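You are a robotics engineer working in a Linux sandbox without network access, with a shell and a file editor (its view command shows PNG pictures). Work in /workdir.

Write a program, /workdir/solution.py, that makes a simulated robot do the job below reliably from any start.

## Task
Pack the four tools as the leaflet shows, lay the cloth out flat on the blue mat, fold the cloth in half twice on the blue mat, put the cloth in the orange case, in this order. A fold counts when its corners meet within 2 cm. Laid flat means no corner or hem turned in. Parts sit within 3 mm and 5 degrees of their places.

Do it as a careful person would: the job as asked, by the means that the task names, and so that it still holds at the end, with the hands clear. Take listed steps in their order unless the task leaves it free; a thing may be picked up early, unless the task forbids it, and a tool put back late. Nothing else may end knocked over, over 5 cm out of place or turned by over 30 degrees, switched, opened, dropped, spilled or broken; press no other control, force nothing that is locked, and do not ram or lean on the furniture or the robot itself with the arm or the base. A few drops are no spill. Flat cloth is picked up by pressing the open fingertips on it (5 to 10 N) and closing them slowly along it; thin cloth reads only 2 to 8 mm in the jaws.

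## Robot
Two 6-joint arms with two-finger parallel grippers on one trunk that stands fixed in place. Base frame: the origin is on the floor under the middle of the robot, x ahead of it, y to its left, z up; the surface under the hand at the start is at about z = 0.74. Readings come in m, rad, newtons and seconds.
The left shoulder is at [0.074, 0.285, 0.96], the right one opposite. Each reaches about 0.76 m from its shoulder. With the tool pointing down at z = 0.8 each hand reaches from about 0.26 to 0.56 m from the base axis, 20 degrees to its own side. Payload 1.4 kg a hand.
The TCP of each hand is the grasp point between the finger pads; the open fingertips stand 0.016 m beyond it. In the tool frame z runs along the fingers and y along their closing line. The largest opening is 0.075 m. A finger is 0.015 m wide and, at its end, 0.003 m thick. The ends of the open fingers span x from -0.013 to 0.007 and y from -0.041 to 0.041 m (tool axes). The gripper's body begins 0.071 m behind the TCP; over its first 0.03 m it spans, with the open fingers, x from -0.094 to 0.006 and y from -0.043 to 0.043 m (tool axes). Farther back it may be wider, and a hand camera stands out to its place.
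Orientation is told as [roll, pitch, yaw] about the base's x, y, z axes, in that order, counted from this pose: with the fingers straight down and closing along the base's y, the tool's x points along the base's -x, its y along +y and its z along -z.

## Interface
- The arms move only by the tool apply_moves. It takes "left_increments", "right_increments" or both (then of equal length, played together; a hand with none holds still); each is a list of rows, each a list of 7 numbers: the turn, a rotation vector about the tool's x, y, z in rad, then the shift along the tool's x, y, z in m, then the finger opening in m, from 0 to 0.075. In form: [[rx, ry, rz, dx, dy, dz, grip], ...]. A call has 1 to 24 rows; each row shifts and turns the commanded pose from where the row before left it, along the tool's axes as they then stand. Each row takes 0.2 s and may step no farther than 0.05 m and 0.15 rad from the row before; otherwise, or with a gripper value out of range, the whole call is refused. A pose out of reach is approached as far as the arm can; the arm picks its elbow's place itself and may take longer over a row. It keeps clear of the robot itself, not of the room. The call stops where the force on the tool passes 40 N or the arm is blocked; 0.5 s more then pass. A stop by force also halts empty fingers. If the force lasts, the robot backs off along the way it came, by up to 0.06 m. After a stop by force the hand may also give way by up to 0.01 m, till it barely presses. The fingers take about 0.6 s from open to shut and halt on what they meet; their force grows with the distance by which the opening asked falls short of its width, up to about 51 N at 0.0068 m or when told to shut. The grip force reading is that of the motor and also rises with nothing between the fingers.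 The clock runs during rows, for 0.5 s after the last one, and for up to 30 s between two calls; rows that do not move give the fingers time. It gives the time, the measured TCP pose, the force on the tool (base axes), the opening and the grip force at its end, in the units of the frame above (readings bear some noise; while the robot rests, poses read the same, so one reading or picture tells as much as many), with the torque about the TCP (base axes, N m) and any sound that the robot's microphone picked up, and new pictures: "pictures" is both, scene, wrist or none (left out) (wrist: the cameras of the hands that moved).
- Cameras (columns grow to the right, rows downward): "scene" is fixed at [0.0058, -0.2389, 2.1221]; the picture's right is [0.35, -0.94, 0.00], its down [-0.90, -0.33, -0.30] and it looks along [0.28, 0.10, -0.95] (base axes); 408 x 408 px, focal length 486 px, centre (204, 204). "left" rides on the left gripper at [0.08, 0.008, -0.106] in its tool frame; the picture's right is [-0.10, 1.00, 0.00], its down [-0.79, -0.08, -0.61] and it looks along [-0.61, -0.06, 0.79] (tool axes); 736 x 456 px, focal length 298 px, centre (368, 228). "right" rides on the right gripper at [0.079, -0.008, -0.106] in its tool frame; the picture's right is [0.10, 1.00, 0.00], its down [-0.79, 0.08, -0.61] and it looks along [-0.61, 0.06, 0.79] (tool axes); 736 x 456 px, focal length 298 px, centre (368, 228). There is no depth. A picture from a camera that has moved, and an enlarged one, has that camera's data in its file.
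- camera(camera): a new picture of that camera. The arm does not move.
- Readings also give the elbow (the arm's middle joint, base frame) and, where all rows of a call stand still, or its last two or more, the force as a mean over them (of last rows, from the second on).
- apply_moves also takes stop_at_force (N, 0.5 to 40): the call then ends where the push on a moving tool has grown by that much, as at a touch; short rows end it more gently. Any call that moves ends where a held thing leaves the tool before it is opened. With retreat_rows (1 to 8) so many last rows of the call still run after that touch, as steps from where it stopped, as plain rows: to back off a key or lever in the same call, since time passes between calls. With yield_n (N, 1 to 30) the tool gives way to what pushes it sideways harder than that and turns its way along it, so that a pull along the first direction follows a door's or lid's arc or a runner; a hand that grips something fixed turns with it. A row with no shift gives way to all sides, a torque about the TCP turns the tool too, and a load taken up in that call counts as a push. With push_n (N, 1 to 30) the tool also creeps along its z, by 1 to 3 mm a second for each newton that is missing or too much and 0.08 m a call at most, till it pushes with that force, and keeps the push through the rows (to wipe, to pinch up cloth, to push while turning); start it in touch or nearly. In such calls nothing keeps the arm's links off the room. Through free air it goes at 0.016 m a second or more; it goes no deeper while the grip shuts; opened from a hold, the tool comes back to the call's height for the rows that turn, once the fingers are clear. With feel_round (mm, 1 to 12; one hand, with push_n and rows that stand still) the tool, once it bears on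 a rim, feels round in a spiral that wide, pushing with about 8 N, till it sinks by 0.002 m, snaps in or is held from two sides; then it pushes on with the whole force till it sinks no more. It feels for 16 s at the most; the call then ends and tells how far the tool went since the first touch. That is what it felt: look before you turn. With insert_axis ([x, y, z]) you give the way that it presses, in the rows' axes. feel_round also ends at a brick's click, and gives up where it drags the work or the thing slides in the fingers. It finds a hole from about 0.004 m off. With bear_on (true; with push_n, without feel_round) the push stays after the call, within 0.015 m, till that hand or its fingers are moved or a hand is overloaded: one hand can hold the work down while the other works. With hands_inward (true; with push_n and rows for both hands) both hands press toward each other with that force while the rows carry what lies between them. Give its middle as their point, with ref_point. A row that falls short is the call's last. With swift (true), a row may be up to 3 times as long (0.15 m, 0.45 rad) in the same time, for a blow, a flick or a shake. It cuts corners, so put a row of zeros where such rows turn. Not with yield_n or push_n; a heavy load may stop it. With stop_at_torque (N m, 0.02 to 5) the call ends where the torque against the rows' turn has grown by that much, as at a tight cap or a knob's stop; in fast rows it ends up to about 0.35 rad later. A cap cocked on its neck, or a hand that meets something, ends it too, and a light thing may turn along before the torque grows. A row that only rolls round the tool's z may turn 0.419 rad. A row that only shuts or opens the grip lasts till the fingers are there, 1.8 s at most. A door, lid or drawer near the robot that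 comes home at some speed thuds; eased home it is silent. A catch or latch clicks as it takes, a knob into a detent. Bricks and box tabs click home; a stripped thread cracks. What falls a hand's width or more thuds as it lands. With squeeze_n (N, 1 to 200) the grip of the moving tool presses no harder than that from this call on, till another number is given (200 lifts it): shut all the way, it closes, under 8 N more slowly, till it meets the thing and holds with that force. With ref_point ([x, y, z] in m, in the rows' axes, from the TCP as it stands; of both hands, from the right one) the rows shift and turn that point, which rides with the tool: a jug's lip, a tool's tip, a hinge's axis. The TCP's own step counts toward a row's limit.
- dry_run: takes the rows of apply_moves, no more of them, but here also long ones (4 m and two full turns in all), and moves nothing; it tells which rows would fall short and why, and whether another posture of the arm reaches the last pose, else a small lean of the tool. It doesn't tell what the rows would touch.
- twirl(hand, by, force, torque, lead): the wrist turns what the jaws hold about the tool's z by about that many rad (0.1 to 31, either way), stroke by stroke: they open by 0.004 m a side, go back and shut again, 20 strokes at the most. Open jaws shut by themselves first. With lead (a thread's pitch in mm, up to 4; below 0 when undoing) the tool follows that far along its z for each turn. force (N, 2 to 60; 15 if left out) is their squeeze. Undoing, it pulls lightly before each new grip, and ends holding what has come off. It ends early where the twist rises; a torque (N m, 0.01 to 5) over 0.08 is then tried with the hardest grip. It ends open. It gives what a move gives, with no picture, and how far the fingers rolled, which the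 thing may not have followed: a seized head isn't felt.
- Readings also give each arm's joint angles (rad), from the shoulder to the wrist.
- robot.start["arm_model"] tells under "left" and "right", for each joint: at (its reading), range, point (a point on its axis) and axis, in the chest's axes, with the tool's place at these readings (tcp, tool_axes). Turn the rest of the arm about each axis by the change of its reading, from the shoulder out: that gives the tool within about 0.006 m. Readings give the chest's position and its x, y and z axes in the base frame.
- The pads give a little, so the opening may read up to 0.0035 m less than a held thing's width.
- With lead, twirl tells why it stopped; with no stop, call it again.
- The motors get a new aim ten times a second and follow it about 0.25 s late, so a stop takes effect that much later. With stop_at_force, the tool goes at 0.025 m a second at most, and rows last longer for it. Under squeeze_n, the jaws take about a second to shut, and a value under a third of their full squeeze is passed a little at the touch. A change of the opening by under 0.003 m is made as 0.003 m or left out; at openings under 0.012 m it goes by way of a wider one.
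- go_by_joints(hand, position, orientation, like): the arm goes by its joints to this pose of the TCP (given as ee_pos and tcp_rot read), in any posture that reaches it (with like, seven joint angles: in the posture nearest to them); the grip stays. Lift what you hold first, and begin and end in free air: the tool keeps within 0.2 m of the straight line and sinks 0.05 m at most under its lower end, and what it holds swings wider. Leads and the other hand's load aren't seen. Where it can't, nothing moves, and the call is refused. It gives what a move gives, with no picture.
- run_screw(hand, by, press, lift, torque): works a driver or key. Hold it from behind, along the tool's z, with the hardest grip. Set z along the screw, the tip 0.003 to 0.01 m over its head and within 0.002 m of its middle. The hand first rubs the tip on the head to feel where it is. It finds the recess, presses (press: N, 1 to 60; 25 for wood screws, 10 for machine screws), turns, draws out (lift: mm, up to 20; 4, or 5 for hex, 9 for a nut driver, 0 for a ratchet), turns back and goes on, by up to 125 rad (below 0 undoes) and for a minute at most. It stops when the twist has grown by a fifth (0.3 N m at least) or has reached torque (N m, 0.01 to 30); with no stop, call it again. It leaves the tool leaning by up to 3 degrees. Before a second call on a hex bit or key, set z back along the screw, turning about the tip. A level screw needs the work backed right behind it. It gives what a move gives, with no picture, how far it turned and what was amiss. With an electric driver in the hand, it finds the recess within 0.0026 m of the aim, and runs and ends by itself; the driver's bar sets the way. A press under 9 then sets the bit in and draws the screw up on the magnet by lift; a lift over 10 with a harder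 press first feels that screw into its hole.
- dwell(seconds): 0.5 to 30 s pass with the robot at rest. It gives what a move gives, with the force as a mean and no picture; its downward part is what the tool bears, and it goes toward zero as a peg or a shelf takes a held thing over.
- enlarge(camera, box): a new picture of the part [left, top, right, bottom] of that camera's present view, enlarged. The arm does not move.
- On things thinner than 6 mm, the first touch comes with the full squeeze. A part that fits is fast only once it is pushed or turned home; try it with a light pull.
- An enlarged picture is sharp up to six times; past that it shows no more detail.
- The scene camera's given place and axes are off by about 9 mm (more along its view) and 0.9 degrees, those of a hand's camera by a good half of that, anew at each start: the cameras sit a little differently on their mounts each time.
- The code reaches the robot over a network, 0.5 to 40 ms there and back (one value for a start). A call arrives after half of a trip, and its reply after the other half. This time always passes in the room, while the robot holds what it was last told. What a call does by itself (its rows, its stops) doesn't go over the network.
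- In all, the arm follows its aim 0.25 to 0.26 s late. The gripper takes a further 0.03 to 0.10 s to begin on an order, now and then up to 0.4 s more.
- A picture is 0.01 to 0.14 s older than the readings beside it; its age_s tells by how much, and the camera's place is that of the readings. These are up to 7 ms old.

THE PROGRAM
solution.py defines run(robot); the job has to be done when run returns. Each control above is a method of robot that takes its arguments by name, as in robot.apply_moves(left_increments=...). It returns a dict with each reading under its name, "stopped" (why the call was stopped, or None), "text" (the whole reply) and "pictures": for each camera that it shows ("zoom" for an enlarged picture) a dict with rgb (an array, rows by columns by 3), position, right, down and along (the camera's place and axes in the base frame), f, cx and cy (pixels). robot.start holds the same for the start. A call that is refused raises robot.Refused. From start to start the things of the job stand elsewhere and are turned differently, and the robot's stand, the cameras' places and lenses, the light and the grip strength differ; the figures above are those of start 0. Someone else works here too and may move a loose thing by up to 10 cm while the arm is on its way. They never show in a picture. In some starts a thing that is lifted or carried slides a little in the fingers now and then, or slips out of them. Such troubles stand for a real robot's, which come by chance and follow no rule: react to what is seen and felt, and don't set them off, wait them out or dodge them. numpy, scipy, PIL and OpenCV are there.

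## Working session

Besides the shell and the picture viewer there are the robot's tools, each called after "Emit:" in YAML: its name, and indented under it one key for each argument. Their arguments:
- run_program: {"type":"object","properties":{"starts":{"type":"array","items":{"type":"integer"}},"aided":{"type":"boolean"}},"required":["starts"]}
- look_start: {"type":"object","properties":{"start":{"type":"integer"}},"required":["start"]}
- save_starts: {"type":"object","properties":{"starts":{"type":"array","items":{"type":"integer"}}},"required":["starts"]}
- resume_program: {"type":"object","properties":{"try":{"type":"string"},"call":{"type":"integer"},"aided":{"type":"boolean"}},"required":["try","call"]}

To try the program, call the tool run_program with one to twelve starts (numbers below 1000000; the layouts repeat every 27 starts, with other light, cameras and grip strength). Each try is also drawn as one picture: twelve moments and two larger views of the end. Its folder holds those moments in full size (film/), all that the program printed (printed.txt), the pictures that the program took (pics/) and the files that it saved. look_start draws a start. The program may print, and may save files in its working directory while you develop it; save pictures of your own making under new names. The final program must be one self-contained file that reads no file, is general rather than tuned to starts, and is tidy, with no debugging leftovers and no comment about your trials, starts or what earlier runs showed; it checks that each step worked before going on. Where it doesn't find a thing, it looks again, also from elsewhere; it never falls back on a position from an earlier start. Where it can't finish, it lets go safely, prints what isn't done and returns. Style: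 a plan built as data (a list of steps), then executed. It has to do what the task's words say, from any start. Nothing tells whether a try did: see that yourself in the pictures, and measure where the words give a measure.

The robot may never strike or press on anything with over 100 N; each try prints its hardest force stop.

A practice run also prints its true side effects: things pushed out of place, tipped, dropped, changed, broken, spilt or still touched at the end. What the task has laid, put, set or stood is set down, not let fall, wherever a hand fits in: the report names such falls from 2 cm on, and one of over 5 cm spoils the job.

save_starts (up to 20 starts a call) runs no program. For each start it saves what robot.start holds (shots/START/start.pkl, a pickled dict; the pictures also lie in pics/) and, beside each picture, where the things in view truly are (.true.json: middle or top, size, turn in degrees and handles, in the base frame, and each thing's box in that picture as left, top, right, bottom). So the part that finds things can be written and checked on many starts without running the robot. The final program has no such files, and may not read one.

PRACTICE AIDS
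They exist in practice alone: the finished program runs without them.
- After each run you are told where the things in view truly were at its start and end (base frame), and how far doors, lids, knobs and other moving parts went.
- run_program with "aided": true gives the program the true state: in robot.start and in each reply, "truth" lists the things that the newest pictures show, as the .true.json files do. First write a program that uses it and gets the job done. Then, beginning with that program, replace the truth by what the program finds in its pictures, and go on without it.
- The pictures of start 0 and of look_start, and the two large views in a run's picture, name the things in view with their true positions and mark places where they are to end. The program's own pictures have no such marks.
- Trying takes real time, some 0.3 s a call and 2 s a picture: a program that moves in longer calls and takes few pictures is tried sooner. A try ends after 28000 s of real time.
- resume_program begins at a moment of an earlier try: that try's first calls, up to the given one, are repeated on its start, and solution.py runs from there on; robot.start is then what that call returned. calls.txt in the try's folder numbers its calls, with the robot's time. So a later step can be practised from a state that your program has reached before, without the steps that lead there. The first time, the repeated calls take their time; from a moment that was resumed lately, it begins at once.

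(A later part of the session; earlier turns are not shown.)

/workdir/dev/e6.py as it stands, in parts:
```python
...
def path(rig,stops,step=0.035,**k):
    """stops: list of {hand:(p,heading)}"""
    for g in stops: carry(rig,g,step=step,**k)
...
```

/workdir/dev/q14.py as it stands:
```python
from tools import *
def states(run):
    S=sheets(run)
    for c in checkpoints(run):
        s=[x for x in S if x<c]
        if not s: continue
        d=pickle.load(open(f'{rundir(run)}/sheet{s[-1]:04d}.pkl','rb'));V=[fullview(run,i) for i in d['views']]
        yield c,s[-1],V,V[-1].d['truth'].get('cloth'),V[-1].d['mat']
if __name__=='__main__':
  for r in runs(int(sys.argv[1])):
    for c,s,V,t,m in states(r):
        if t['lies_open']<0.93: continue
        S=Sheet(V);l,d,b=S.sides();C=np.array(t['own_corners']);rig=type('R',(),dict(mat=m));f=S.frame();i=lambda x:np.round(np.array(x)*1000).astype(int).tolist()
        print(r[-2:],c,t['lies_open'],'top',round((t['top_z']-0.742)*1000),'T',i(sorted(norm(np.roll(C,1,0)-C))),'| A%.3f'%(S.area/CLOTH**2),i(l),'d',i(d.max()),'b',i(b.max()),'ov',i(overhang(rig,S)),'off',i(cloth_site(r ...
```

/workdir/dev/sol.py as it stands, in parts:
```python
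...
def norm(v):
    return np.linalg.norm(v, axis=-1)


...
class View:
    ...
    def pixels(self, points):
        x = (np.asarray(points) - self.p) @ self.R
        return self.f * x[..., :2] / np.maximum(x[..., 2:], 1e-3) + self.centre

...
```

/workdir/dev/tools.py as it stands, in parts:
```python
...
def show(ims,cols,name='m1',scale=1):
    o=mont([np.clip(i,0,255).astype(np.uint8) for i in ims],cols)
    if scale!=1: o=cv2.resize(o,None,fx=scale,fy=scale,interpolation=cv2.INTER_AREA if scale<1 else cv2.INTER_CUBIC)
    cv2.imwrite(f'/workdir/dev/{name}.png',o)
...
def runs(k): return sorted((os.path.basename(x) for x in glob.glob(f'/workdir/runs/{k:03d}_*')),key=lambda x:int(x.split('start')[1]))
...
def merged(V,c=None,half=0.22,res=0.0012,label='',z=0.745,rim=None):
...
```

```bash
cd /workdir/dev && python q9.py 26 && python q14.py 26 && cat > /tmp/a.py <<'E'
import sys;sys.path.insert(0,'/workdir/dev')
from q14 import *
ims=[]
for r in runs(26):
    st=list(states(r))[:7]
    row=[merged(V,half=0.25,res=0.0025,label=f'{r[14:]}@{c}') for c,s,V,t,m in st]
    ims+=row+[row[0]*0]*(7-len(row))
show(ims[:42],7,'m1');show(ims[42:],7,'m2')
E
python /tmp/a.py
```

```text
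_start0 Pl+ cloth has been moved  |29| Pl+ Pr+ r.36 apex.234 Pr+ r.4 |73| E- Pl+r+ r.51 |89| E+ Pr+l+ r.73 |107| E+ Pr-l+ Pr+ r.74 |130| E- Pl+r+ r.93 |148| s.95 |162| s.99 |176| FLAT Pl-r- cloth could not be pinched  FLAT Pl+r- cloth could not be pinched  E- Pl+r+ r.97 |223| FLAT Pl+r+ pinch is a wad  E- Pl+r+ r.93
_start1 Pl- Pl+ !slip Pr- Pr+ r.5 apex.365 Pr+ r.67 |62| E- Pl-r+ Pl+ r.74 |83| E+ Pr+l- Pl+ r.87 |106| s.95 |117| s.97 |129| s.98 |141| FLAT !slip !slip Pl+r- cloth could not be pinched  FLAT !slip Pl+r+ pinch is a wad  E- Pl+r+ r.93 |198| s.98 |212| E+ Pr+l+ !far !far !far arms were stopped on their way  |238| E- Pl+r- Pr+ r.28
_start4 !slip Pl+ Pr+ r.45 apex.4 Pr+ r.77 |54| E- Pl+r- Pr- Pr+ r.92 |82| s.98 |96| !STOP stopped in row 8 (left hand): the force on the tool  s.97 |112| E- Pl-r- Pl+r+ r.44 |137| Pl+ Pr+ r.5 apex.315 Pr+ r.4 |181| E- Pl+r+ r.51 |197| E+ Pr+l+ r.7 |217| E- Pl+r+ r.88
_start5 Pl+ Pr+ r.33 apex.288 cloth could not be pinched  |43| E- Pl+r+ r.54 |60| E- Pl+r- Pr+ r.7 |81| E+ Pr+l- Pl+ r.89 |101| s.96 |113| s.97 |125| E- Pl-r- cloth could not be pinched  |137| s.98 |150| FLAT !slip !slip Pl-r- cloth could not be pinched  s.98 |178| s.98 |188| s.98 |198| s.98 |208| E- Pl-r+ Pl+ r.92 |231| s.97 |244| s.98 |255| s.98
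_start7 Pl+ Pr+ r.38 apex.259 Pr- Pr+ r.53 |55| E- Pl+r- Pr+ r.59 |76| E- Pl-r+ Pl+ r.4 |98| E- Pl+r+ r.48 |115| E+ Pr-l- Pr+l+ r.78 |137| E- Pl-r- Pl+r+ r.76 |159| E+ Pr+l+ r.89 |175| s.9 |189| !STOP stopped in row 3 (right hand): the force on the tool !body !body !refused it found no way there; nothing moved !body !refused it found no way there; nothing moved arms were stopped on their way  !refused it found no way there; nothing moved !refused it found no way there; nothing moved |210| E- Pl+r+ r.81 |226| E+ Pr+l+ !slip !STOP stopped in row 7 (right hand): the force on the tool !STOP stopped in row 6 (right hand): the force on the tool arms were stopped on their way 
_start8 Pl+ Pr+ r.25 apex.321 Pr+ r.27 |52| E- Pl+r+ r.28 |69| E- Pl+r+ r.32 |86| E+ Pr-l+ Pr+ r.56 |109| E+ Pr+l- Pl+ r.57 |133| E+ Pr+l+ r.48 |152| E- Pl-r+ Pl+ r.7 |174| E+ Pr+l+ r.83 |192| s.91 |205| s.98 |218| E+ Pr+l- !arm Pl+ r.48
start11 !slip Pl+ !slip Pr+ r.34 apex.304 Pr+ r.62 |56| E- !slip Pl-r+ Pl+ r.89 |82| E+ Pr+l+ r.9 |98| s.97 |110| FLAT !slip !slip Pl+r- cloth could not be pinched  s.99 |143| s.97 |155| E+ !slip Pr-l- Pr+l+ r.83 |180| s.95 |191| s.95 |204| E- Pl-r- Pl+r+ r.82 |226| E+ Pr+l+ r.81
start12 Pl+ Pr- Pr- Pr+ r.49 apex.309 Pr+ r.52 |60| E+ Pr+l+ r.74 |76| E- Pl+r+ r.9 |92| E+ !slip Pr-l+ Pr+ r.91 |116| s.98 |127| FLAT !slip !slip Pl+r- cloth could not be pinched  s.98 |162| s.94 |173| E- Pl+r+ r.95 |191| E+ Pr+l+ r.9 |207| s.98 |220| FLAT Pl+r+ r.54
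start14 Pl+ Pr+ r.33 apex.185 Pr+ r.31 |51| E+ Pr+l+ r.3 |67| E+ cloth has been moved  |74| E+ Pr+l+ r.25 |90| E+ cloth has been moved  |97| cloth has been moved  |108| E+ Pr-l+ cloth has been moved  !arm !arm
start18 Pl+ Pr+ r.56 apex.274 Pr- Pr- Pr+ r.41 |64| E- Pl+r+ r.47 |81| E- Pl+r+ r.38 |97| E- Pl+r+ r.67 |115| E+ Pr+l+ r.83 |132| s.91 |146| s.96 |160| E- Pl-r+ Pl+ r.95 |184| s.98 |198| s.96 |212| E- Pl-r+ Pl+ r.85 |235| E+ Pr+l- Pl+ r.94
start19 Pl+ Pr+ r.44 apex.229 Pr- Pr- Pr+ r.33 |59| E+ cloth has been moved  |70| Pl+ Pr+ r.23 apex.209 Pr+ r.47 |115| E+ Pr+l+ r.51 |132| E- Pl+r+ r.81 |149| E+ Pr+l+ r.87 |165| E+ Pr-l+ Pr+ r.79 |186| E+ Pr+l+ r.72 |202| E+ Pr+l+ r.74 |218| E+ Pr+l+ r.66
start25 !slip !slip !slip Pl+ !slip !slip Pl- !slip Pl+ Pr+ r.42 apex.344 !slip Pr- Pr+ r.41 |81| E+ cloth has been moved  |88| E+ cloth has been moved  |95| E+ Pr+l+ r.89 |114| s.97 |125| FLAT !slip !slip Pl-r- cloth could not be pinched  s.98 |155| FLAT !slip !slip Pl-r- cloth could not be pinched  s.98 |182| FLAT !slip Pl-r- cloth could not be pinched  s.99 |209| s.97 |221| FLAT !slip !slip Pl-r+ cloth could not be pinched 
t0 148 0.93 top 27 T [294, 302, 308, 310] | A0.952 [301, 304, 299, 308] d 23 b 6 ov [-27, -30] off [-31, -4] yaw2
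t0 162 0.95 top 15 T [299, 302, 307, 309] | A0.992 [308, 303, 303, 301] d 4 b 9 ov [9, -31] off [-58, -3] yaw0
t0 176 0.99 top 16 T [303, 305, 310, 311] | A1.014 [305, 306, 304, 307] d 3 b 11 ov [-41, -34] off [-9, -1] yaw-0
t0 223 0.97 top 19 T [288, 296, 313, 317] | A1.009 [300, 301, 305, 313] d 4 b 8 ov [-29, -28] off [-23, -6] yaw2
t1 117 0.95 top 19 T [288, 306, 310, 312] | A0.992 [309, 309, 291, 304] d 2 b 7 ov [-12, -42] off [24, -1] yaw0
t1 129 0.97 top 11 T [308, 310, 313, 313] | A1.024 [308, 304, 302, 306] d 2 b 8 ov [31, -43] off [63, -6] yaw1
t1 141 0.98 top 8 T [306, 312, 312, 314] | A1.014 [310, 302, 305, 310] d 8 b 9 ov [-20, -32] off [10, -1] yaw3
t1 198 0.93 top 20 T [286, 304, 315, 316] | A0.966 [297, 305, 278, 309] d 1 b 9 ov [-28, -38] off [-32, -1] yaw-1
t1 212 0.98 top 11 T [307, 310, 313, 314] | A1.018 [308, 299, 305, 305] d 1 b 14 ov [8, -41] off [-51, -2] yaw-0
t4 96 0.98 top 18 T [286, 298, 311, 316] | A1.003 [309, 295, 311, 307] d 5 b 8 ov [8, -11] off [-50, 4] yaw-3
t4 112 0.97 top 16 T [294, 301, 314, 316] | A1.018 [309, 294, 312, 308] d 3 b 8 ov [44, -13] off [-88, 5] yaw-2
t5 113 0.96 top 11 T [289, 306, 312, 313] | A1.000 [310, 308, 306, 289] d 9 b 11 ov [-26, -3] off [15, 7] yaw-0
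t5 125 0.97 top 9 T [292, 307, 312, 313] | A1.007 [309, 306, 307, 294] d 6 b 8 ov [-8, -1] off [60, 9] yaw-1
t5 137 0.97 top 9 T [292, 304, 309, 313] | A1.002 [305, 302, 307, 295] d 5 b 8 ov [-7, -2] off [61, 8] yaw-1
t5 150 0.98 top 9 T [302, 307, 307, 313] | A1.020 [308, 300, 307, 303] d 1 b 7 ov [-18, -4] off [12, 9] yaw-2
t5 178 0.98 top 9 T [301, 305, 312, 312] | A1.022 [301, 306, 305, 305] d -1 b 7 ov [-20, 0] off [13, 9] yaw-2
t5 188 0.98 top 9 T [301, 305, 312, 312] | A1.023 [300, 306, 306, 306] d 0 b 8 ov [-20, 1] off [13, 8] yaw-2
t5 198 0.98 top 9 T [300, 304, 313, 313] | A1.022 [298, 307, 307, 306] d 1 b 10 ov [-20, 0] off [13, 6] yaw-2
t5 208 0.98 top 9 T [300, 305, 313, 314] | A1.021 [299, 307, 305, 306] d 1 b 9 ov [-20, -2] off [13, 6] yaw-2
t5 244 0.97 top 10 T [304, 307, 310, 312] | A1.001 [307, 302, 298, 300] d 5 b 12 ov [52, -15] off [-56, -2] yaw2
t5 255 0.98 top 9 T [306, 311, 311, 314] | A1.023 [310, 304, 307, 301] d 6 b 10 ov [2, -13] off [-9, 1] yaw1
t8 218 0.98 top 12 T [280, 285, 297, 299] | A1.018 [303, 303, 292, 295] d 1 b 19 ov [-25, -10] off [42, 6] yaw4
11 110 0.97 top 16 T [293, 299, 307, 311] | A1.002 [306, 296, 309, 304] d 6 b 7 ov [-16, -14] off [17, -1] yaw-0
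11 143 0.99 top 10 T [300, 304, 307, 313] | A1.021 [309, 295, 306, 309] d 2 b 10 ov [21, -18] off [52, -4] yaw-1
11 155 0.97 top 11 T [301, 302, 306, 315] | A1.021 [309, 291, 310, 304] d 4 b 13 ov [-21, -10] off [11, -1] yaw0
11 191 0.95 top 19 T [271, 293, 296, 308] | A0.989 [307, 309, 274, 301] d 4 b 17 ov [-9, -16] off [16, -9] yaw-4
11 204 0.95 top 13 T [296, 299, 302, 304] | A1.001 [303, 296, 294, 298] d 4 b 13 ov [24, -19] off [53, -12] yaw-4
12 127 0.98 top 13 T [301, 302, 311, 313] | A1.011 [311, 302, 295, 309] d 3 b 10 ov [-20, -37] off [12, -5] yaw-4
12 162 0.98 top 7 T [300, 311, 311, 314] | A1.023 [310, 297, 303, 309] d 2 b 8 ov [-13, -29] off [48, -4] yaw-7
12 173 0.94 top 15 T [296, 300, 302, 305] | A0.973 [301, 288, 294, 295] d -1 b 17 ov [-12, -33] off [8, 0] yaw-6
12 191 0.95 top 14 T [296, 300, 307, 317] | A0.967 [296, 303, 287, 310] d 4 b 12 ov [14, -37] off [-28, 0] yaw-0
12 220 0.98 top 11 T [306, 309, 312, 315] | A1.019 [308, 307, 296, 311] d 2 b 11 ov [-17, -31] off [12, -2] yaw-5
18 160 0.96 top 18 T [286, 295, 307, 313] | A0.999 [299, 306, 309, 288] d 2 b 9 ov [23, -27] off [31, 11] yaw1
18 184 0.95 top 12 T [287, 291, 303, 304] | A0.988 [302, 305, 298, 269] d 3 b 36 ov [-34, -42] off [-24, -7] yaw1
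18 198 0.98 top 12 T [299, 300, 304, 307] | A1.009 [309, 298, 296, 294] d 2 b 15 ov [-17, -46] off [-55, -7] yaw1
18 212 0.96 top 12 T [294, 297, 303, 307] | A0.989 [306, 297, 290, 288] d 2 b 14 ov [22, -49] off [-95, -7] yaw1
25 125 0.97 top 16 T [299, 306, 306, 308] | A0.998 [301, 305, 301, 304] d 8 b 10 ov [-10, -20] off [1, 16] yaw-3
25 155 0.98 top 11 T [307, 307, 308, 312] | A1.018 [302, 302, 306, 308] d 3 b 9 ov [-29, -20] off [39, 16] yaw-3
25 182 0.98 top 11 T [301, 307, 310, 312] | A1.014 [299, 304, 307, 303] d 4 b 10 ov [-19, -25] off [10, 17] yaw-2
25 209 0.99 top 11 T [305, 306, 309, 313] | A1.023 [302, 302, 306, 307] d 3 b 10 ov [-22, -23] off [50, 16] yaw-1
25 221 0.97 top 11 T [297, 302, 308, 311] | A0.998 [297, 307, 301, 299] d 7 b 12 ov [-11, -28] off [3, 16] yaw-1
```

View /workdir/dev/m1.png

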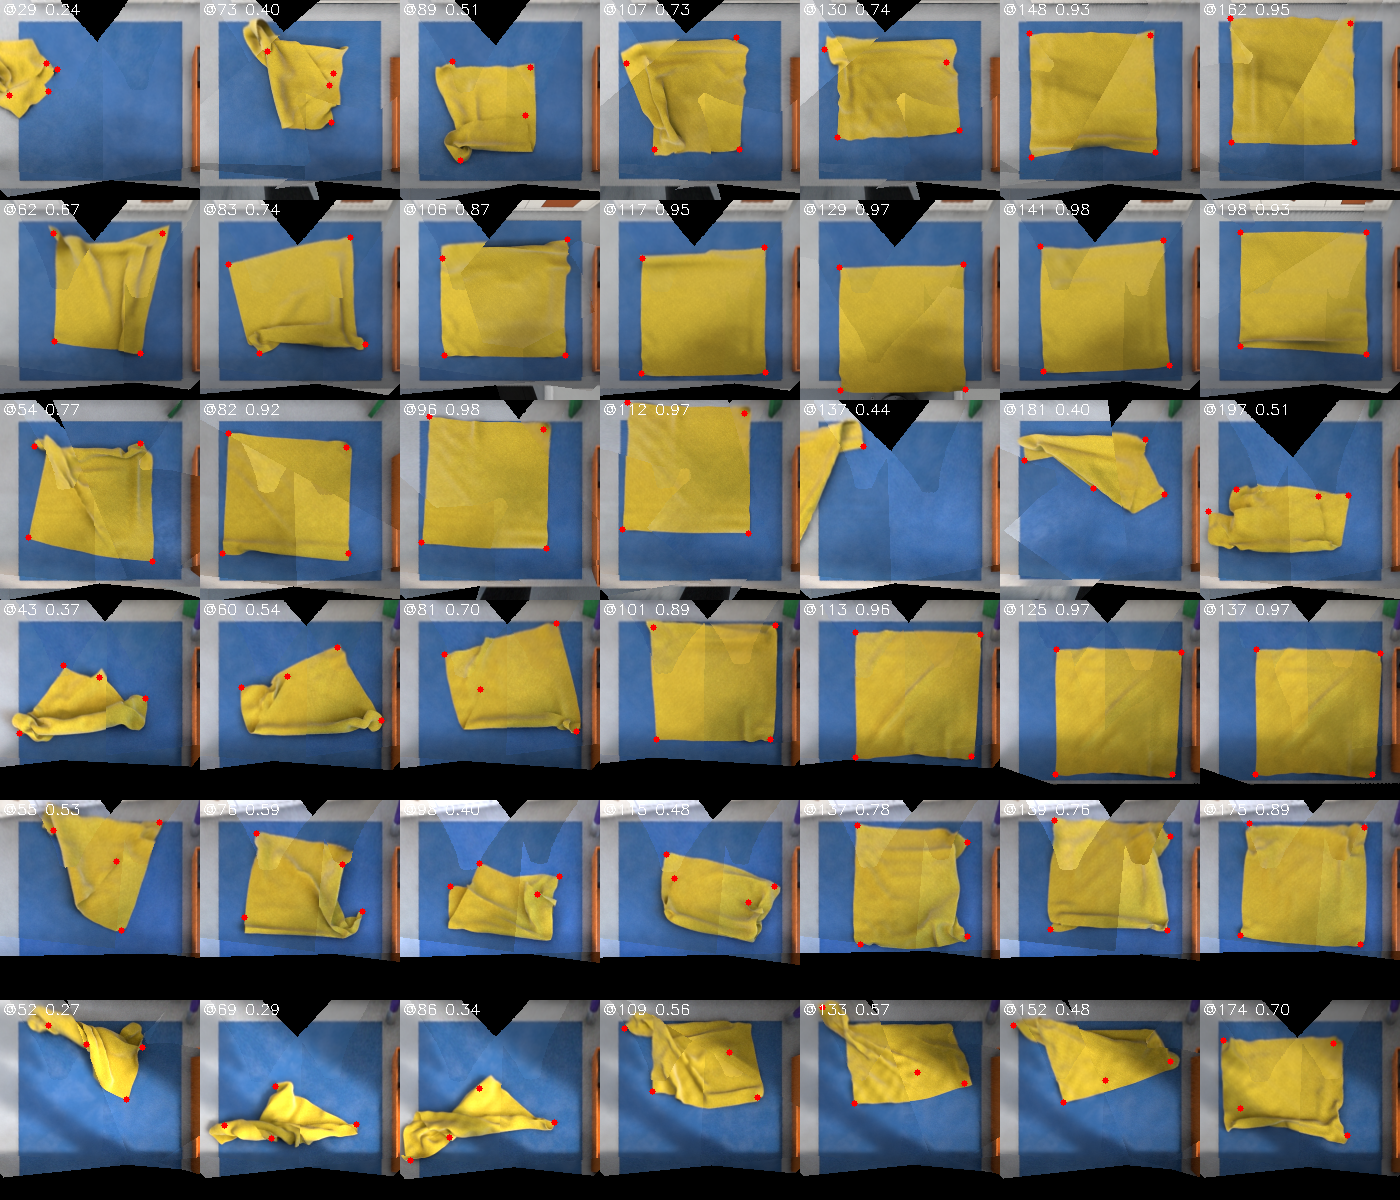

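View /workdir/dev/m2.png

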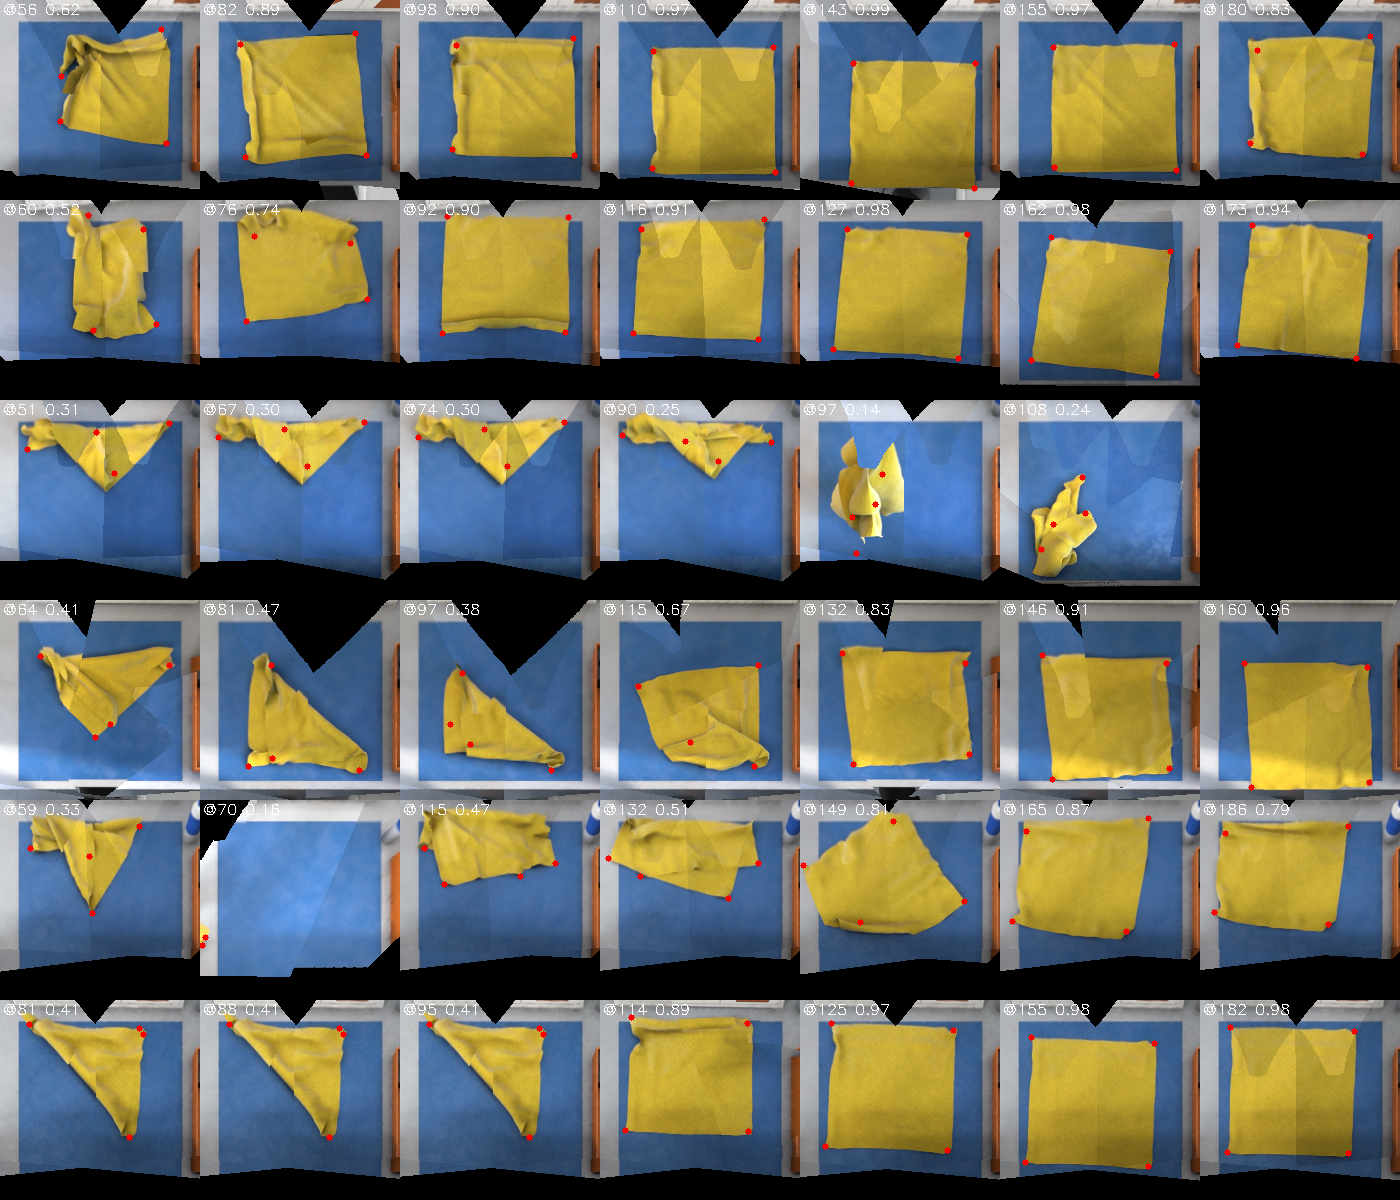

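```bash
cd /workdir/dev && grep -h "checkpoint" ../runs/026_start0/dbg.txt ../runs/026_start8/dbg.txt | cut -c1-22 | tr '\n' ' '; echo; sed -n '/^\[89 /,/^\[108 /p' ../runs/026_start0/dbg.txt | cut -c1-110; grep -n "PLATFORM\b\|^BODY\|^HAND_\|^CASE\|^TOOLS\|^LEAFLET" src/15_shapes.py src/50_things.py | cut -c1-200
```

```text
[29 54s 270r] checkpoi [73 144s 785r] checkpo [89 177s 912r] checkpo [107 214s 1076r] check [130 258s 1273r] check [148 293s 1405r] check [162 311s 1443r] check [176 331s 1487r] check [223 408s 1702r] check [52 103s 468r] checkpo [69 138s 689r] checkpo [86 171s 863r] checkpo [109 213s 1095r] check [133 260s 1324r] check [152 299s 1485r] check [174 342s 1670r] check [192 377s 1751r] check [205 396s 1779r] check [218 415s 1808r] check 
[89 177s 912r] checkpoint 89 sheet_views trailing
[89 177s 912r] sides [213 241 235 192] [-3  4 15 23] [ 9 10 18  3] 0.509 [0.391 0.038]
[89 177s 912r] plan [[-268.0, 15.0], [-88.0, 13.0]] 0.0 0.12
[89 177s 912r] edge [[0.498, -0.071], [0.489, 0.17]] 1.0
[89 177s 912r] plan [[-268.0, 15.0], [-88.0, 13.0]] 0.0 0.12
[89 177s 913r] travel ['right', 'left'] 0.64 0.004 0.014
[93 184s 931r] pressed {'right': [-0.0, -3.0, -0.0], 'left': [-2.0, 4.0, 0.0]}
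[94 186s 949r] shut {'right': (0.0017, [8.0, -2.0, -0.0]), 'left': (0.0017, [8.0, 2.0, 0.0])}
[95 188s 959r] PINCH 0.04 {'right': (0.0017, [92.0, 15.0], [0.447, -0.041]), 'left': (0.0017, [-88.0, 13.0], [
[97 193s 993r] stretch 0.23 0.189
[97 193s 993r] cloth hung [[216, -80, 799], [259, -79, 1024], [227, 183, 983], [241, 155, 787]] 0.11 1.063
[98 198s 1022r] cloth laid [[286, -88, 755], [539, -84, 743], [494, 195, 750], [287, 127, 765]] 0.67 0.785
[98 198s 1023r] plan [[-91.0, 13.0], [90.0, 17.0]] 0.0 0.15
[101 204s 1060r] cloth released [[286, -88, 755], [567, -81, 743], [500, 195, 743], [285, 125, 756]] 0.73 0.77
[101 204s 1061r] travel ['left', 'right'] 0.55 0.005 0.026
[103 208s 1067r] register left True [-0.5 -0.4 -0.2] [-0.06  0.   -0.17]
[104 208s 1068r] register right True [-0.1 -0.   0.2] [ 0.02  0.04 -0.05]
[104 208s 1069r] viewpoint left [0.47 0.06 0.89] [-1.5  -0.06 -0.85] 1.0
[104 208s 1069r] travel ['left'] 0.0 0.01 0.031
[106 213s 1075r] register left True [ 0.1  0.1 -0.6] [0.13 0.12 0.09]
[107 214s 1076r] checkpoint 107 sheet_views trailing
[107 214s 1076r] sides [253 311 251 209] [  3 -17  19   6] [ 4 25  4  9] 0.746 [0.431 0.034]
[107 214s 1077r] plan [[-267.0, 0.0], [-87.0, 0.0]] 0.0 0.0
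[107 214s 1077r] edge [[0.541, -0.106], [0.525, 0.206]] 1.0
[107 214s 1077r] plan [[-267.0, 0.0], [-87.0, 0.0]] 0.0 0.0
[107 214s 1078r] travel ['right', 'left'] 0.62 0.004 0.016
[111 221s 1093r] pressed {'right': [-2.0, -0.0, -0.0], 'left': [-2.0, 1.0, 0.0]}
[112 223s 1106r] shut {'right': (0.0, [4.0, -1.0, -0.0]), 'left': (0.0017, [9.0, 2.0, -0.0])}
[113 225s 1113r] PINCH 0.04 {'right': (0.0, [93.0, 0.0], [0.509, -0.088]), 'left': (0.0017, [-87.0, 0.0], [0.5
[113 225s 1113r] plan [[-267.0, 0.0]] 0.0 0.0
[113 225s 1113r] travel ['right'] 0.0 0.004 0.006
[116 228s 1133r] pressed {'right': [-5.0, -0.0, -1.0]}
[117 231s 1150r] shut {'right': (0.0015, [6.0, -0.0, -1.0])}
[118 232s 1160r] PINCH 0.048 {'right': (0.0014, [93.0, 0.0], [0.509, -0.088])}
[120 239s 1192r] stretch 0.33 0.29
[120 239s 1192r] cloth hung [[217, -125, 845], [270, -100, 989], [253, 198, 1030], [228, 170, 837]] 0.15 1.064
[121 243s 1216r] cloth laid [[333, -139, 749], [493, -95, 743], [531, 190, 767], [315, 166, 746]] 0.68 0.783
[121 243s 1216r] plan [[-90.0, 1.0], [91.0, 8.0]] 0.0 0.02
[124 249s 1259r] cloth released [[333, -139, 749], [503, -105, 743], [537, 200, 744], [315, 166, 746]] 0.74 0.
[124 249s 1260r] travel ['left', 'right'] 0.0 0.022 0.043
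[126 252s 1264r] register left True [ 0.1 -0.3  0.1] [-0.12  0.01  0.09]
[127 252s 1266r] register right True [-0.2 -0.1  0.1] [-0.02  0.01  0.03]
[127 252s 1266r] viewpoint left [0.47 0.06 0.89] [-1.49 -0.06 -0.85] 1.0
[127 252s 1266r] travel ['left'] 0.0 0.011 0.032
[129 257s 1272r] register left True [0.2 0.  0.1] [-0.06  0.02 -0.03]
[130 258s 1273r] checkpoint 130 sheet_views trailing
[130 258s 1273r] sides [224 312 249 301] [ 5  6 18 -3] [7 6 6 9] 0.765 [0.442 0.023]
[130 258s 1273r] plan [[-87.0, 0.0], [93.0, 0.0]] 0.0 0.0
[130 258s 1273r] edge [[0.318, 0.164], [0.336, -0.137]] -1.0
[130 258s 1274r] plan [[-87.0, 0.0], [93.0, 0.0]] 0.0 0.0
[130 258s 1274r] travel ['left', 'right'] 0.52 0.003 0.016
[134 265s 1286r] pressed {'left': [-3.0, 1.0, 0.0], 'right': [-2.0, -3.0, 0.0]}
[135 267s 1301r] shut {'left': (0.0018, [-11.0, 1.0, 0.0]), 'right': (0.0018, [-9.0, -2.0, 1.0])}
[136 269s 1310r] PINCH 0.04 {'left': (0.0018, [-87.0, 0.0], [0.347, 0.151]), 'right': (0.0018, [93.0, 0.0], [0
[138 275s 1342r] stretch 0.336 0.294
[138 275s 1342r] cloth hung [[606, -127, 1022], [621, -120, 791], [623, 179, 783], [621, 183, 1024]] 0.1 1.06
[139 280s 1367r] cloth laid [[310, -132, 746], [571, -115, 757], [575, 187, 743], [302, 187, 752]] 0.86 0.779
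[139 280s 1367r] plan [[-90.0, 0.0], [-270.0, 0.0]] 0.0 0.0
[142 285s 1393r] cloth released [[278, -129, 744], [571, -115, 757], [575, 187, 743], [267, 181, 745]] 0.93 0.
[142 285s 1394r] travel ['left', 'right'] 0.0 0.016 0.037
[144 288s 1398r] register left True [-0.   0.1 -0.2] [ 0.08 -0.03  0.04]
[145 288s 1399r] register right True [-0.4  0.  -0.1] [-0.02  0.01  0.08]
[145 288s 1399r] viewpoint left [0.47 0.07 0.89] [0.3  0.01 0.85] 1.0
[145 288s 1399r] travel ['left'] 0.0 0.031 0.052
[147 291s 1403r] register left True [-0.3  0.1 -0.2] [ 0.06  0.11 -0.04]
[148 293s 1405r] checkpoint 148 sheet_views trailing
[148 293s 1405r] sides [302 304 299 306] [ 2  8  0 23] [ 7  6  5 -2] 0.952 [0.431 0.029]
[148 293s 1405r] slide [0.05 0.  ]
[148 293s 1405r] plan [[3.0, 22.0], [3.0, 26.0]] 0.0 0.36
[148 293s 1405r] travel ['left', 'right'] 0.0 0.004 0.018
[150 296s 1409r] settle left [ 2.   0.4 -5.3] [0.  0.3 0. ]
[150 296s 1409r] settle right [-1.3  0.4 -5.5] [-0.4  0.3 -0.1]
[151 297s 1409r] settle left [ 2.6 -1.1  3. ] [-0.1 -0.3  0.1]
[151 297s 1409r] settle right [0.6 2.5 2.1] [0.2 0.1 0.2]
[153 299s 1415r] pressed {'left': [-5.0, 3.0, -0.0], 'right': [-4.0, -3.0, -0.0]}
[154 302s 1425r] stroke 0.05 [0.007 0.008]
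[155 303s 1429r] stroke 0.05 [-0.007 -0.015]
[156 304s 1433r] cloth stroked [[303, -126, 745], [602, -116, 757], [613, 185, 743], [304, 181, 745]] 0.95 0.7
[156 304s 1433r] travel ['left', 'right'] 0.0 0.004 0.017
[158 307s 1437r] register left True [ 0.4 -0.1 -0.2] [ 0.03 -0.06  0.08]
[159 307s 1438r] register right True [ 0.  -0.1  0.1] [-0.   -0.    0.02]
[159 307s 1438r] viewpoint left [0.49 0.07 0.89] [0.32 0.01 0.85] 1.0
[159 307s 1438r] travel ['left'] 0.0 0.03 0.051
[161 310s 1441r] register left True [0.  0.2 0.1] [ 0.04  0.03 -0.03]
[162 311s 1443r] checkpoint 162 sheet_views trailing
[162 311s 1443r] sides [308 303 303 301] [ 4  4  3 -2] [2 9 2 6] 0.993 [0.458 0.028]
[162 311s 1443r] slide [-0.058 -0.   ]
[162 311s 1443r] plan [[-1.0, -8.0], [-3.0, -12.0]] 0.02 0.07
[162 311s 1443r] travel ['left', 'right'] 0.0 0.0 0.017
[164 315s 1447r] settle left [-0.8 -4.9 -2.9] [-0.3  0.2 -0.4]
[164 315s 1447r] settle right [-0.6  0.1 -1.6] [ 0.1  0.6 -0.2]
[165 315s 1448r] settle left [ 1.4 -0.7  1.8] [-0.  -0.1  0.1]
[165 315s 1448r] settle right [-0.5  0.2 -1.7] [ 0.2  0.5 -0.2]
[167 318s 1453r] pressed {'left': [-0.0, 2.0, 0.0], 'right': [1.0, -1.0, 0.0]}
[168 320s 1463r] stroke 0.058 [0.016 0.015]
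[169 321s 1469r] stroke 0.058 [-0.    -0.004]
[170 322s 1473r] cloth stroked [[251, -128, 747], [556, -120, 758], [565, 182, 743], [254, 182, 745]] 0.99 0.7
[170 322s 1474r] travel ['left', 'right'] 0.21 0.002 0.018
[172 325s 1478r] register left True [0.3 0.4 0.3] [ 0.04 -0.04  0.16]
[173 325s 1480r] register right True [-0.3 -0.   0. ] [-0.01  0.04  0.11]
[173 325s 1480r] viewpoint left [0.47 0.06 0.89] [-1.48 -0.06 -0.85] 1.0
[173 325s 1480r] travel ['left'] 0.0 0.012 0.033
[175 330s 1486r] register left True [ 0.2 -0.  -0.2] [ 0.01 -0.02 -0.07]
[176 331s 1487r] checkpoint 176 sheet_views trailing
[176 331s 1487r] sides [305 306 304 307] [ 3 -4  2 -1] [ 2 11  3  5] 1.014 [0.409 0.026]
[176 331s 1487r] FLAT
[176 331s 1487r] cloth flat [[251, -128, 747], [556, -120, 758], [565, 182, 743], [254, 182, 745]] 0.99 0.758
[176 331s 1487r] plan [[269.0, 0.0], [89.0, 0.0]] 0.0 -0.0
[176 331s 1487r] travel ['left', 'right'] 0.0 0.0 0.016
[180 335s 1494r] settle left [ 1.7  0.3 -4.5] [0.1 0.5 0.4]
[180 335s 1494r] settle right [ 1.7  0.2 -2.5] [0.1 0.5 0. ]
[181 336s 1495r] settle left [ 1.2 -2.2  1.9] [-0.3 -0.4  0. ]
[181 336s 1495r] settle right [0.9 1.  1.3] [-0.1 -0.3  0. ]
[183 338s 1498r] pressed {'left': [-5.0, 2.0, 0.0], 'right': [-2.0, -1.0, 1.0]}
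[184 341s 1507r] shut {'left': (0.0, [-3.0, 2.0, 0.0]), 'right': (0.0, [-1.0, -1.0, 0.0])}
[185 342s 1511r] PINCH 0.04 {'left': (0.0, [-91.0, 0.0], [0.403, 0.161]), 'right': (0.0, [89.0, 0.0], [0.4, -0
[185 342s 1511r] TROUBLE the cloth could not be pinched ['fold_once:1556', 'take_cloth:1216']
[185 342s 1511r] cloth failed [[253, -130, 747], [552, -121, 758], [565, 182, 743], [259, 184, 745]] 0.98 0.75
[185 342s 1511r] travel ['left', 'right'] 0.0 0.004 0.006
[187 345s 1515r] register left True [ 0.1 -0.1 -0.3] [0.01 0.02 0.01]
[188 345s 1516r] register right True [-0.4  0.1 -0.2] [-0.02 -0.01  0.21]
[188 345s 1516r] viewpoint left [0.47 0.06 0.89] [-1.49 -0.06 -0.85] 1.0
[188 345s 1516r] travel ['left'] 0.0 0.012 0.033
[190 350s 1522r] register left True [ 0.2  0.2 -0.1] [-0.01 -0.02 -0.04]
[190 350s 1522r] sides [299 306 299 311] [ 4 -5  3 -4] [ 2 11  4  7] 1.01 [0.409 0.026]
[190 350s 1522r] FLAT
[190 350s 1522r] cloth flat [[253, -130, 747], [552, -121, 758], [565, 182, 743], [259, 184, 745]] 0.98 0.758
[190 350s 1522r] plan [[269.0, 0.0], [89.0, 0.0]] 0.0 0.0
[190 350s 1522r] travel ['left', 'right'] 0.0 0.0 0.016
[194 354s 1529r] settle left [ 0.2 -2.5 -3.3] [0.1 0.4 0.1]
[194 354s 1529r] settle right [-0.8  0.2 -2. ] [0.1 0.6 0.1]
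[195 355s 1530r] settle left [ 1.3 -2.8  1. ] [-0.1 -0.3  0. ]
[195 355s 1530r] settle right [0.8 0.8 1.9] [ 0.3 -0.2  0.1]
[197 357s 1536r] pressed {'left': [-4.0, 2.0, 0.0], 'right': [-1.0, -0.0, 0.0]}
[198 365s 1566r] shut {'left': (0.0089, [-1.0, 2.0, 0.0]), 'right': (0.0, [-1.0, -0.0, 0.0])}
[199 366s 1572r] PINCH 0.04 {'left': (0.0017, [-91.0, 0.0], [0.404, 0.162]), 'right': (0.0, [89.0, 0.0], [0.4,
[199 366s 1572r] TROUBLE the cloth could not be pinched ['fold_once:1556', 'take_cloth:1216']
[199 366s 1572r] cloth failed [[257, -121, 745], [550, -109, 758], [536, 199, 743], [285, 188, 744]] 0.89 0.77
[202 370s 1590r] travel ['left', 'right'] 0.0 0.004 0.006
[204 374s 1595r] register left True [-0.  -0.1  0.2] [-0.07 -0.04  0.07]
[205 374s 1597r] register right True [-0.   0.  -0.1] [-0.02 -0.01 -0.01]
[205 374s 1597r] sides [301 312 245 305] [ 0  2 12 -5] [ 6  6  3 14] 0.92 [0.408 0.03 ]
[205 374s 1597r] plan [[-95.0, 0.0], [85.0, 0.0]] 0.0 0.0
[205 374s 1597r] edge [[0.287, 0.185], [0.259, -0.118]] -1.0
[205 374s 1597r] plan [[-95.0, 0.0], [85.0, 0.0]] 0.0 0.0
[205 374s 1598r] travel ['left', 'right'] 0.09 0.004 0.016
[209 380s 1609r] pressed {'left': [-4.0, 3.0, 0.0], 'right': [-1.0, -3.0, 1.0]}
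[210 382s 1622r] shut {'left': (0.0018, [-10.0, 4.0, 0.0]), 'right': (0.0018, [-9.0, -3.0, 1.0])}
[211 384s 1629r] PINCH 0.04 {'left': (0.0018, [-95.0, 0.0], [0.314, 0.167]), 'right': (0.0018, [85.0, 0.0], [0
[213 390s 1661r] stretch 0.338 0.299
[213 390s 1661r] cloth hung [[608, -128, 1031], [631, -115, 793], [623, 185, 790], [615, 185, 1032]] 0.09 1.06
[214 395s 1675r] cloth laid [[307, -132, 745], [565, -109, 761], [574, 186, 743], [301, 187, 752]] 0.86 0.782
[214 395s 1675r] plan [[-90.0, 0.0], [-270.0, 0.0]] 0.0 0.0
[217 400s 1693r] cloth released [[277, -132, 743], [564, -109, 761], [573, 186, 743], [260, 185, 745]] 0.97 0.
[217 400s 1693r] travel ['left', 'right'] 0.0 0.019 0.04
[219 404s 1696r] register left True [-0.1 -0.1  0.1] [-0.05 -0.01  0.01]
[220 404s 1697r] register right True [ 0.  -0.1  0.3] [ 0.03  0.08 -0.1 ]
[220 404s 1698r] viewpoint left [0.46 0.08 0.89] [0.3  0.01 0.85] 1.0
[220 404s 1698r] travel ['left'] 0.0 0.03 0.051
[222 407s 1700r] register left True [-0.3  0.4  0.1] [ 0.06  0.1  -0.01]
[223 408s 1702r] checkpoint 223 sheet_views trailing
[223 408s 1702r] sides [300 301 305 313] [-2  4 -1  1] [4 8 6 3] 1.009 [0.423 0.031]
[223 408s 1702r] FLAT
[223 408s 1702r] cloth flat [[277, -132, 743], [564, -109, 761], [573, 186, 743], [260, 185, 745]] 0.97 0.761
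[223 408s 1702r] plan [[-88.0, 0.0], [-268.0, 0.0]] 0.0 0.0
[223 408s 1702r] travel ['left', 'right'] 0.0 0.002 0.016
[227 414s 1709r] settle left [ 0.2 -3.7 -2.7] [-0.1  0.1 -0.4]
[227 414s 1709r] settle right [ 1.  -0.3 -3.2] [ 0.1  0.4 -0. ]
[228 414s 1709r] settle left [-0.2 -1.5  0.3] [ 0.   0.2 -0.1]
[228 414s 1709r] settle right [1.4 0.8 1.2] [ 0.3 -0.2  0.1]
[229 416s 1712r] pressed {'left': [-3.0, 3.0, 0.0], 'right': [-2.0, -0.0, 0.0]}
[230 419s 1718r] shut {'left': (0.0071, [0.0, 2.0, 0.0]), 'right': (0.0018, [-1.0, -0.0, 0.0])}
[231 420s 1722r] PINCH 0.04 {'left': (0.0065, [-88.0, 0.0], [0.411, 0.165]), 'right': (0.0018, [92.0, 0.0], [0
[231 420s 1722r] TROUBLE the pinch is a wad ['fold_once:1559']
[231 420s 1722r] cloth failed [[283, -128, 746], [546, -104, 762], [536, 197, 743], [292, 189, 745]] 0.85 0.77
[234 424s 1733r] travel ['left', 'right'] 0.0 0.011 0.032
[236 427s 1737r] register left True [-0.1 -0.1 -0.9] [ 0.12  0.13 -0.13]
[237 427s 1738r] register right True [-0.   0.1  0. ] [ 0.03 -0.02 -0.06]
[237 427s 1738r] viewpoint left [0.46 0.06 0.89] [-1.49 -0.06 -0.85] 1.0
[237 427s 1738r] travel ['left'] 0.0 0.01 0.031
[239 432s 1743r] register left True [ 0.  -0.2 -0. ] [-0.07 -0.01 -0.01]
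[239 432s 1743r] sides [267 307 236 313] [-2 -6 11 -4] [ 8 10  3 11] 0.875 [0.417 0.028]
[239 432s 1744r] plan [[-92.0, 0.0], [88.0, 0.0]] 0.0 0.0
[239 432s 1744r] edge [[0.296, 0.186], [0.285, -0.127]] -1.0
[239 432s 1744r] plan [[-92.0, 0.0], [88.0, 0.0]] 0.0 0.0
[239 432s 1744r] travel ['left', 'right'] 0.51 0.004 0.016
[243 438s 1753r] pressed {'left': [-3.0, 0.0, 1.0], 'right': [0.0, -3.0, 1.0]}
[244 441s 1760r] shut {'left': (0.0017, [-12.0, 0.0, 0.0]), 'right': (0.0019, [-10.0, -3.0, 1.0])}
[245 442s 1763r] PINCH 0.04 {'left': (0.0017, [-92.0, 0.0], [0.322, 0.169]), 'right': (0.0019, [88.0, 0.0], [0
[247 449s 1780r] stretch 0.34 0.303
[247 449s 1780r] cloth hung [[608, -128, 1025], [633, -120, 788], [602, 177, 778], [616, 188, 1027]] 0.08 1.05
[248 453s 1794r] cloth laid [[305, -128, 750], [562, -105, 759], [577, 186, 743], [300, 191, 751]] 0.87 0.78
[248 453s 1794r] plan [[-90.0, 0.0], [-270.0, 0.0]] 0.0 0.0
[251 459s 1809r] cloth released [[274, -124, 745], [562, -105, 759], [578, 186, 743], [276, 161, 746]] 0.93 0.
[251 459s 1809r] Traceback (most recent call last):
  File "solution.py", line 72, in run
    try: f(robot)
         ~^^^^^^^
  File "solution.py", line 1693, in run
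    sheet=spread_cloth(rig,sheet);DBG.log('FLAT');DBG.cloth('flat')
  File "solution.py", line 1529, in spread_cloth
    sheet = watch_mat(rig)
  File "solution.py", line 1689, in watch_mat
    if DBG.t>LIMIT: raise RuntimeError('time')
                    ^^^^^^^^^^^^^^^^^^^^^^^^^^
RuntimeError: time

src/15_shapes.py:10:HAND_BODY = [box((-0.094, 0.004), (-0.045, 0.045), (-0.058, -0.075)),
src/15_shapes.py:13:HAND_CAMERA = [box((0.005, 0.070), (-0.014, 0.014), (-0.112, -0.130)),
src/15_shapes.py:15:HAND_BALLS = np.array([[0, 0, 0.004, 0.013], [-0.008, 0, -0.018, 0.018], [-0.02, 0, -0.042, 0.026],
src/15_shapes.py:23:HAND_CORNERS = np.vstack([box((-0.094, 0.008), (-0.05, 0.05), (-0.05,)), HAND_CAMERA[1]])
src/15_shapes.py:24:PLATFORM = box((-0.155, 0.155), (-0.47, 0.47), (0.79, 0.865))
src/15_shapes.py:84:BODY = [Block((0, 0, 0), (0.155, 0.47), 0.865, 0.79), Block((0, 0, 0), (0.11, 0.17), 1.05, 0.79)]
src/50_things.py:161:TOOLS = [
src/50_things.py:179:CASE = Shape("service case", is_orange, (1, 0, -1),
src/50_things.py:183:CASE_WALLS = (((0.037, 0.104), (0.143, 0.002), RIM_Z), ((0.037, -0.104), (0.143, 0.002), RIM_Z),
src/50_things.py:187:LEAFLET_HALF, LEAFLET_TOP, LEAFLET_LEAN = (0.0965, 0.21), 1.005, 0.61
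src/50_things.py:188:LEAFLET = Shape("case leaflet", is_orange, (1, 0, -1), [
```

```bash
cd /workdir/dev && cat > /tmp/a.py <<'E'
import sys;sys.path.insert(0,'/workdir/dev')
from q14 import *
ims=[]
for r in runs(26):
    out=[]
    for c,s,V,t,m in states(r):
        if t['lies_open']<0.95: continue
        C=np.array(t['own_corners']);out.append(f"{c}:"+','.join(str(int(round(z*1000-743))) for z in C[:,2]))
        k=C[:,2].argmax()
        if C[k,2]>0.750 and sum(x[0]==r for x in ims)<1:
            row=[]
            for v in sorted(V,key=lambda v:norm(v.p-C[k]))[:2]:
                u=v.pixels(C[k]);h=0.05*v.f/norm(v.p-C[k]);im=cv2.getRectSubPix(v.rgb,(int(2*h),int(2*h)),tuple(map(float,u)))[...,::-1];im=cv2.resize(im*200/np.percentile(im[...,2],90),(200,200),interpolation=cv2.INTER_CUBIC);im=np.ascontiguousarray(np.clip(im,0,255).astype(np.uint8));cv2.circle(im,(100,100),2,(0,0,255));cv2.putText(im,f'{r[14-5:]}@{c} {int(C[k,2]*1000-743)}',(2,14),0,0.5,(255,255,255));row.append(im)
            ims.append((r,row))
    print(r[4:],*out)
show([i for _,row in ims for i in row],6,'m1')
E
python /tmp/a.py
```

```text
start0 162:2,14,0,2 176:4,15,0,2 223:0,18,0,2
start1 117:1,3,0,3 129:0,0,-4,3 141:0,3,0,3 212:0,3,0,0
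start4 96:0,17,4,0 112:0,15,-1,0
start5 113:0,8,7,0 125:0,8,6,0 137:0,8,4,0 150:0,8,4,0 178:0,8,4,0 188:0,8,4,0 198:0,8,3,0 208:0,8,3,0 244:0,8,0,-2 255:0,8,2,0
start7
start8 218:0,11,8,0
start11 110:0,8,8,0 143:0,8,4,0 155:0,10,6,0 191:0,9,7,-1 204:-2,6,5,0
start12 127:0,0,5,1 162:0,0,5,0 191:0,-2,2,0 220:1,0,0,0
start14
start18 160:-2,7,0,5 184:4,8,0,0 198:4,8,0,0 212:4,6,-2,0
start19
start25 125:0,10,10,0 155:0,10,0,0 182:0,10,1,0 209:0,10,0,0 221:0,10,4,0
```

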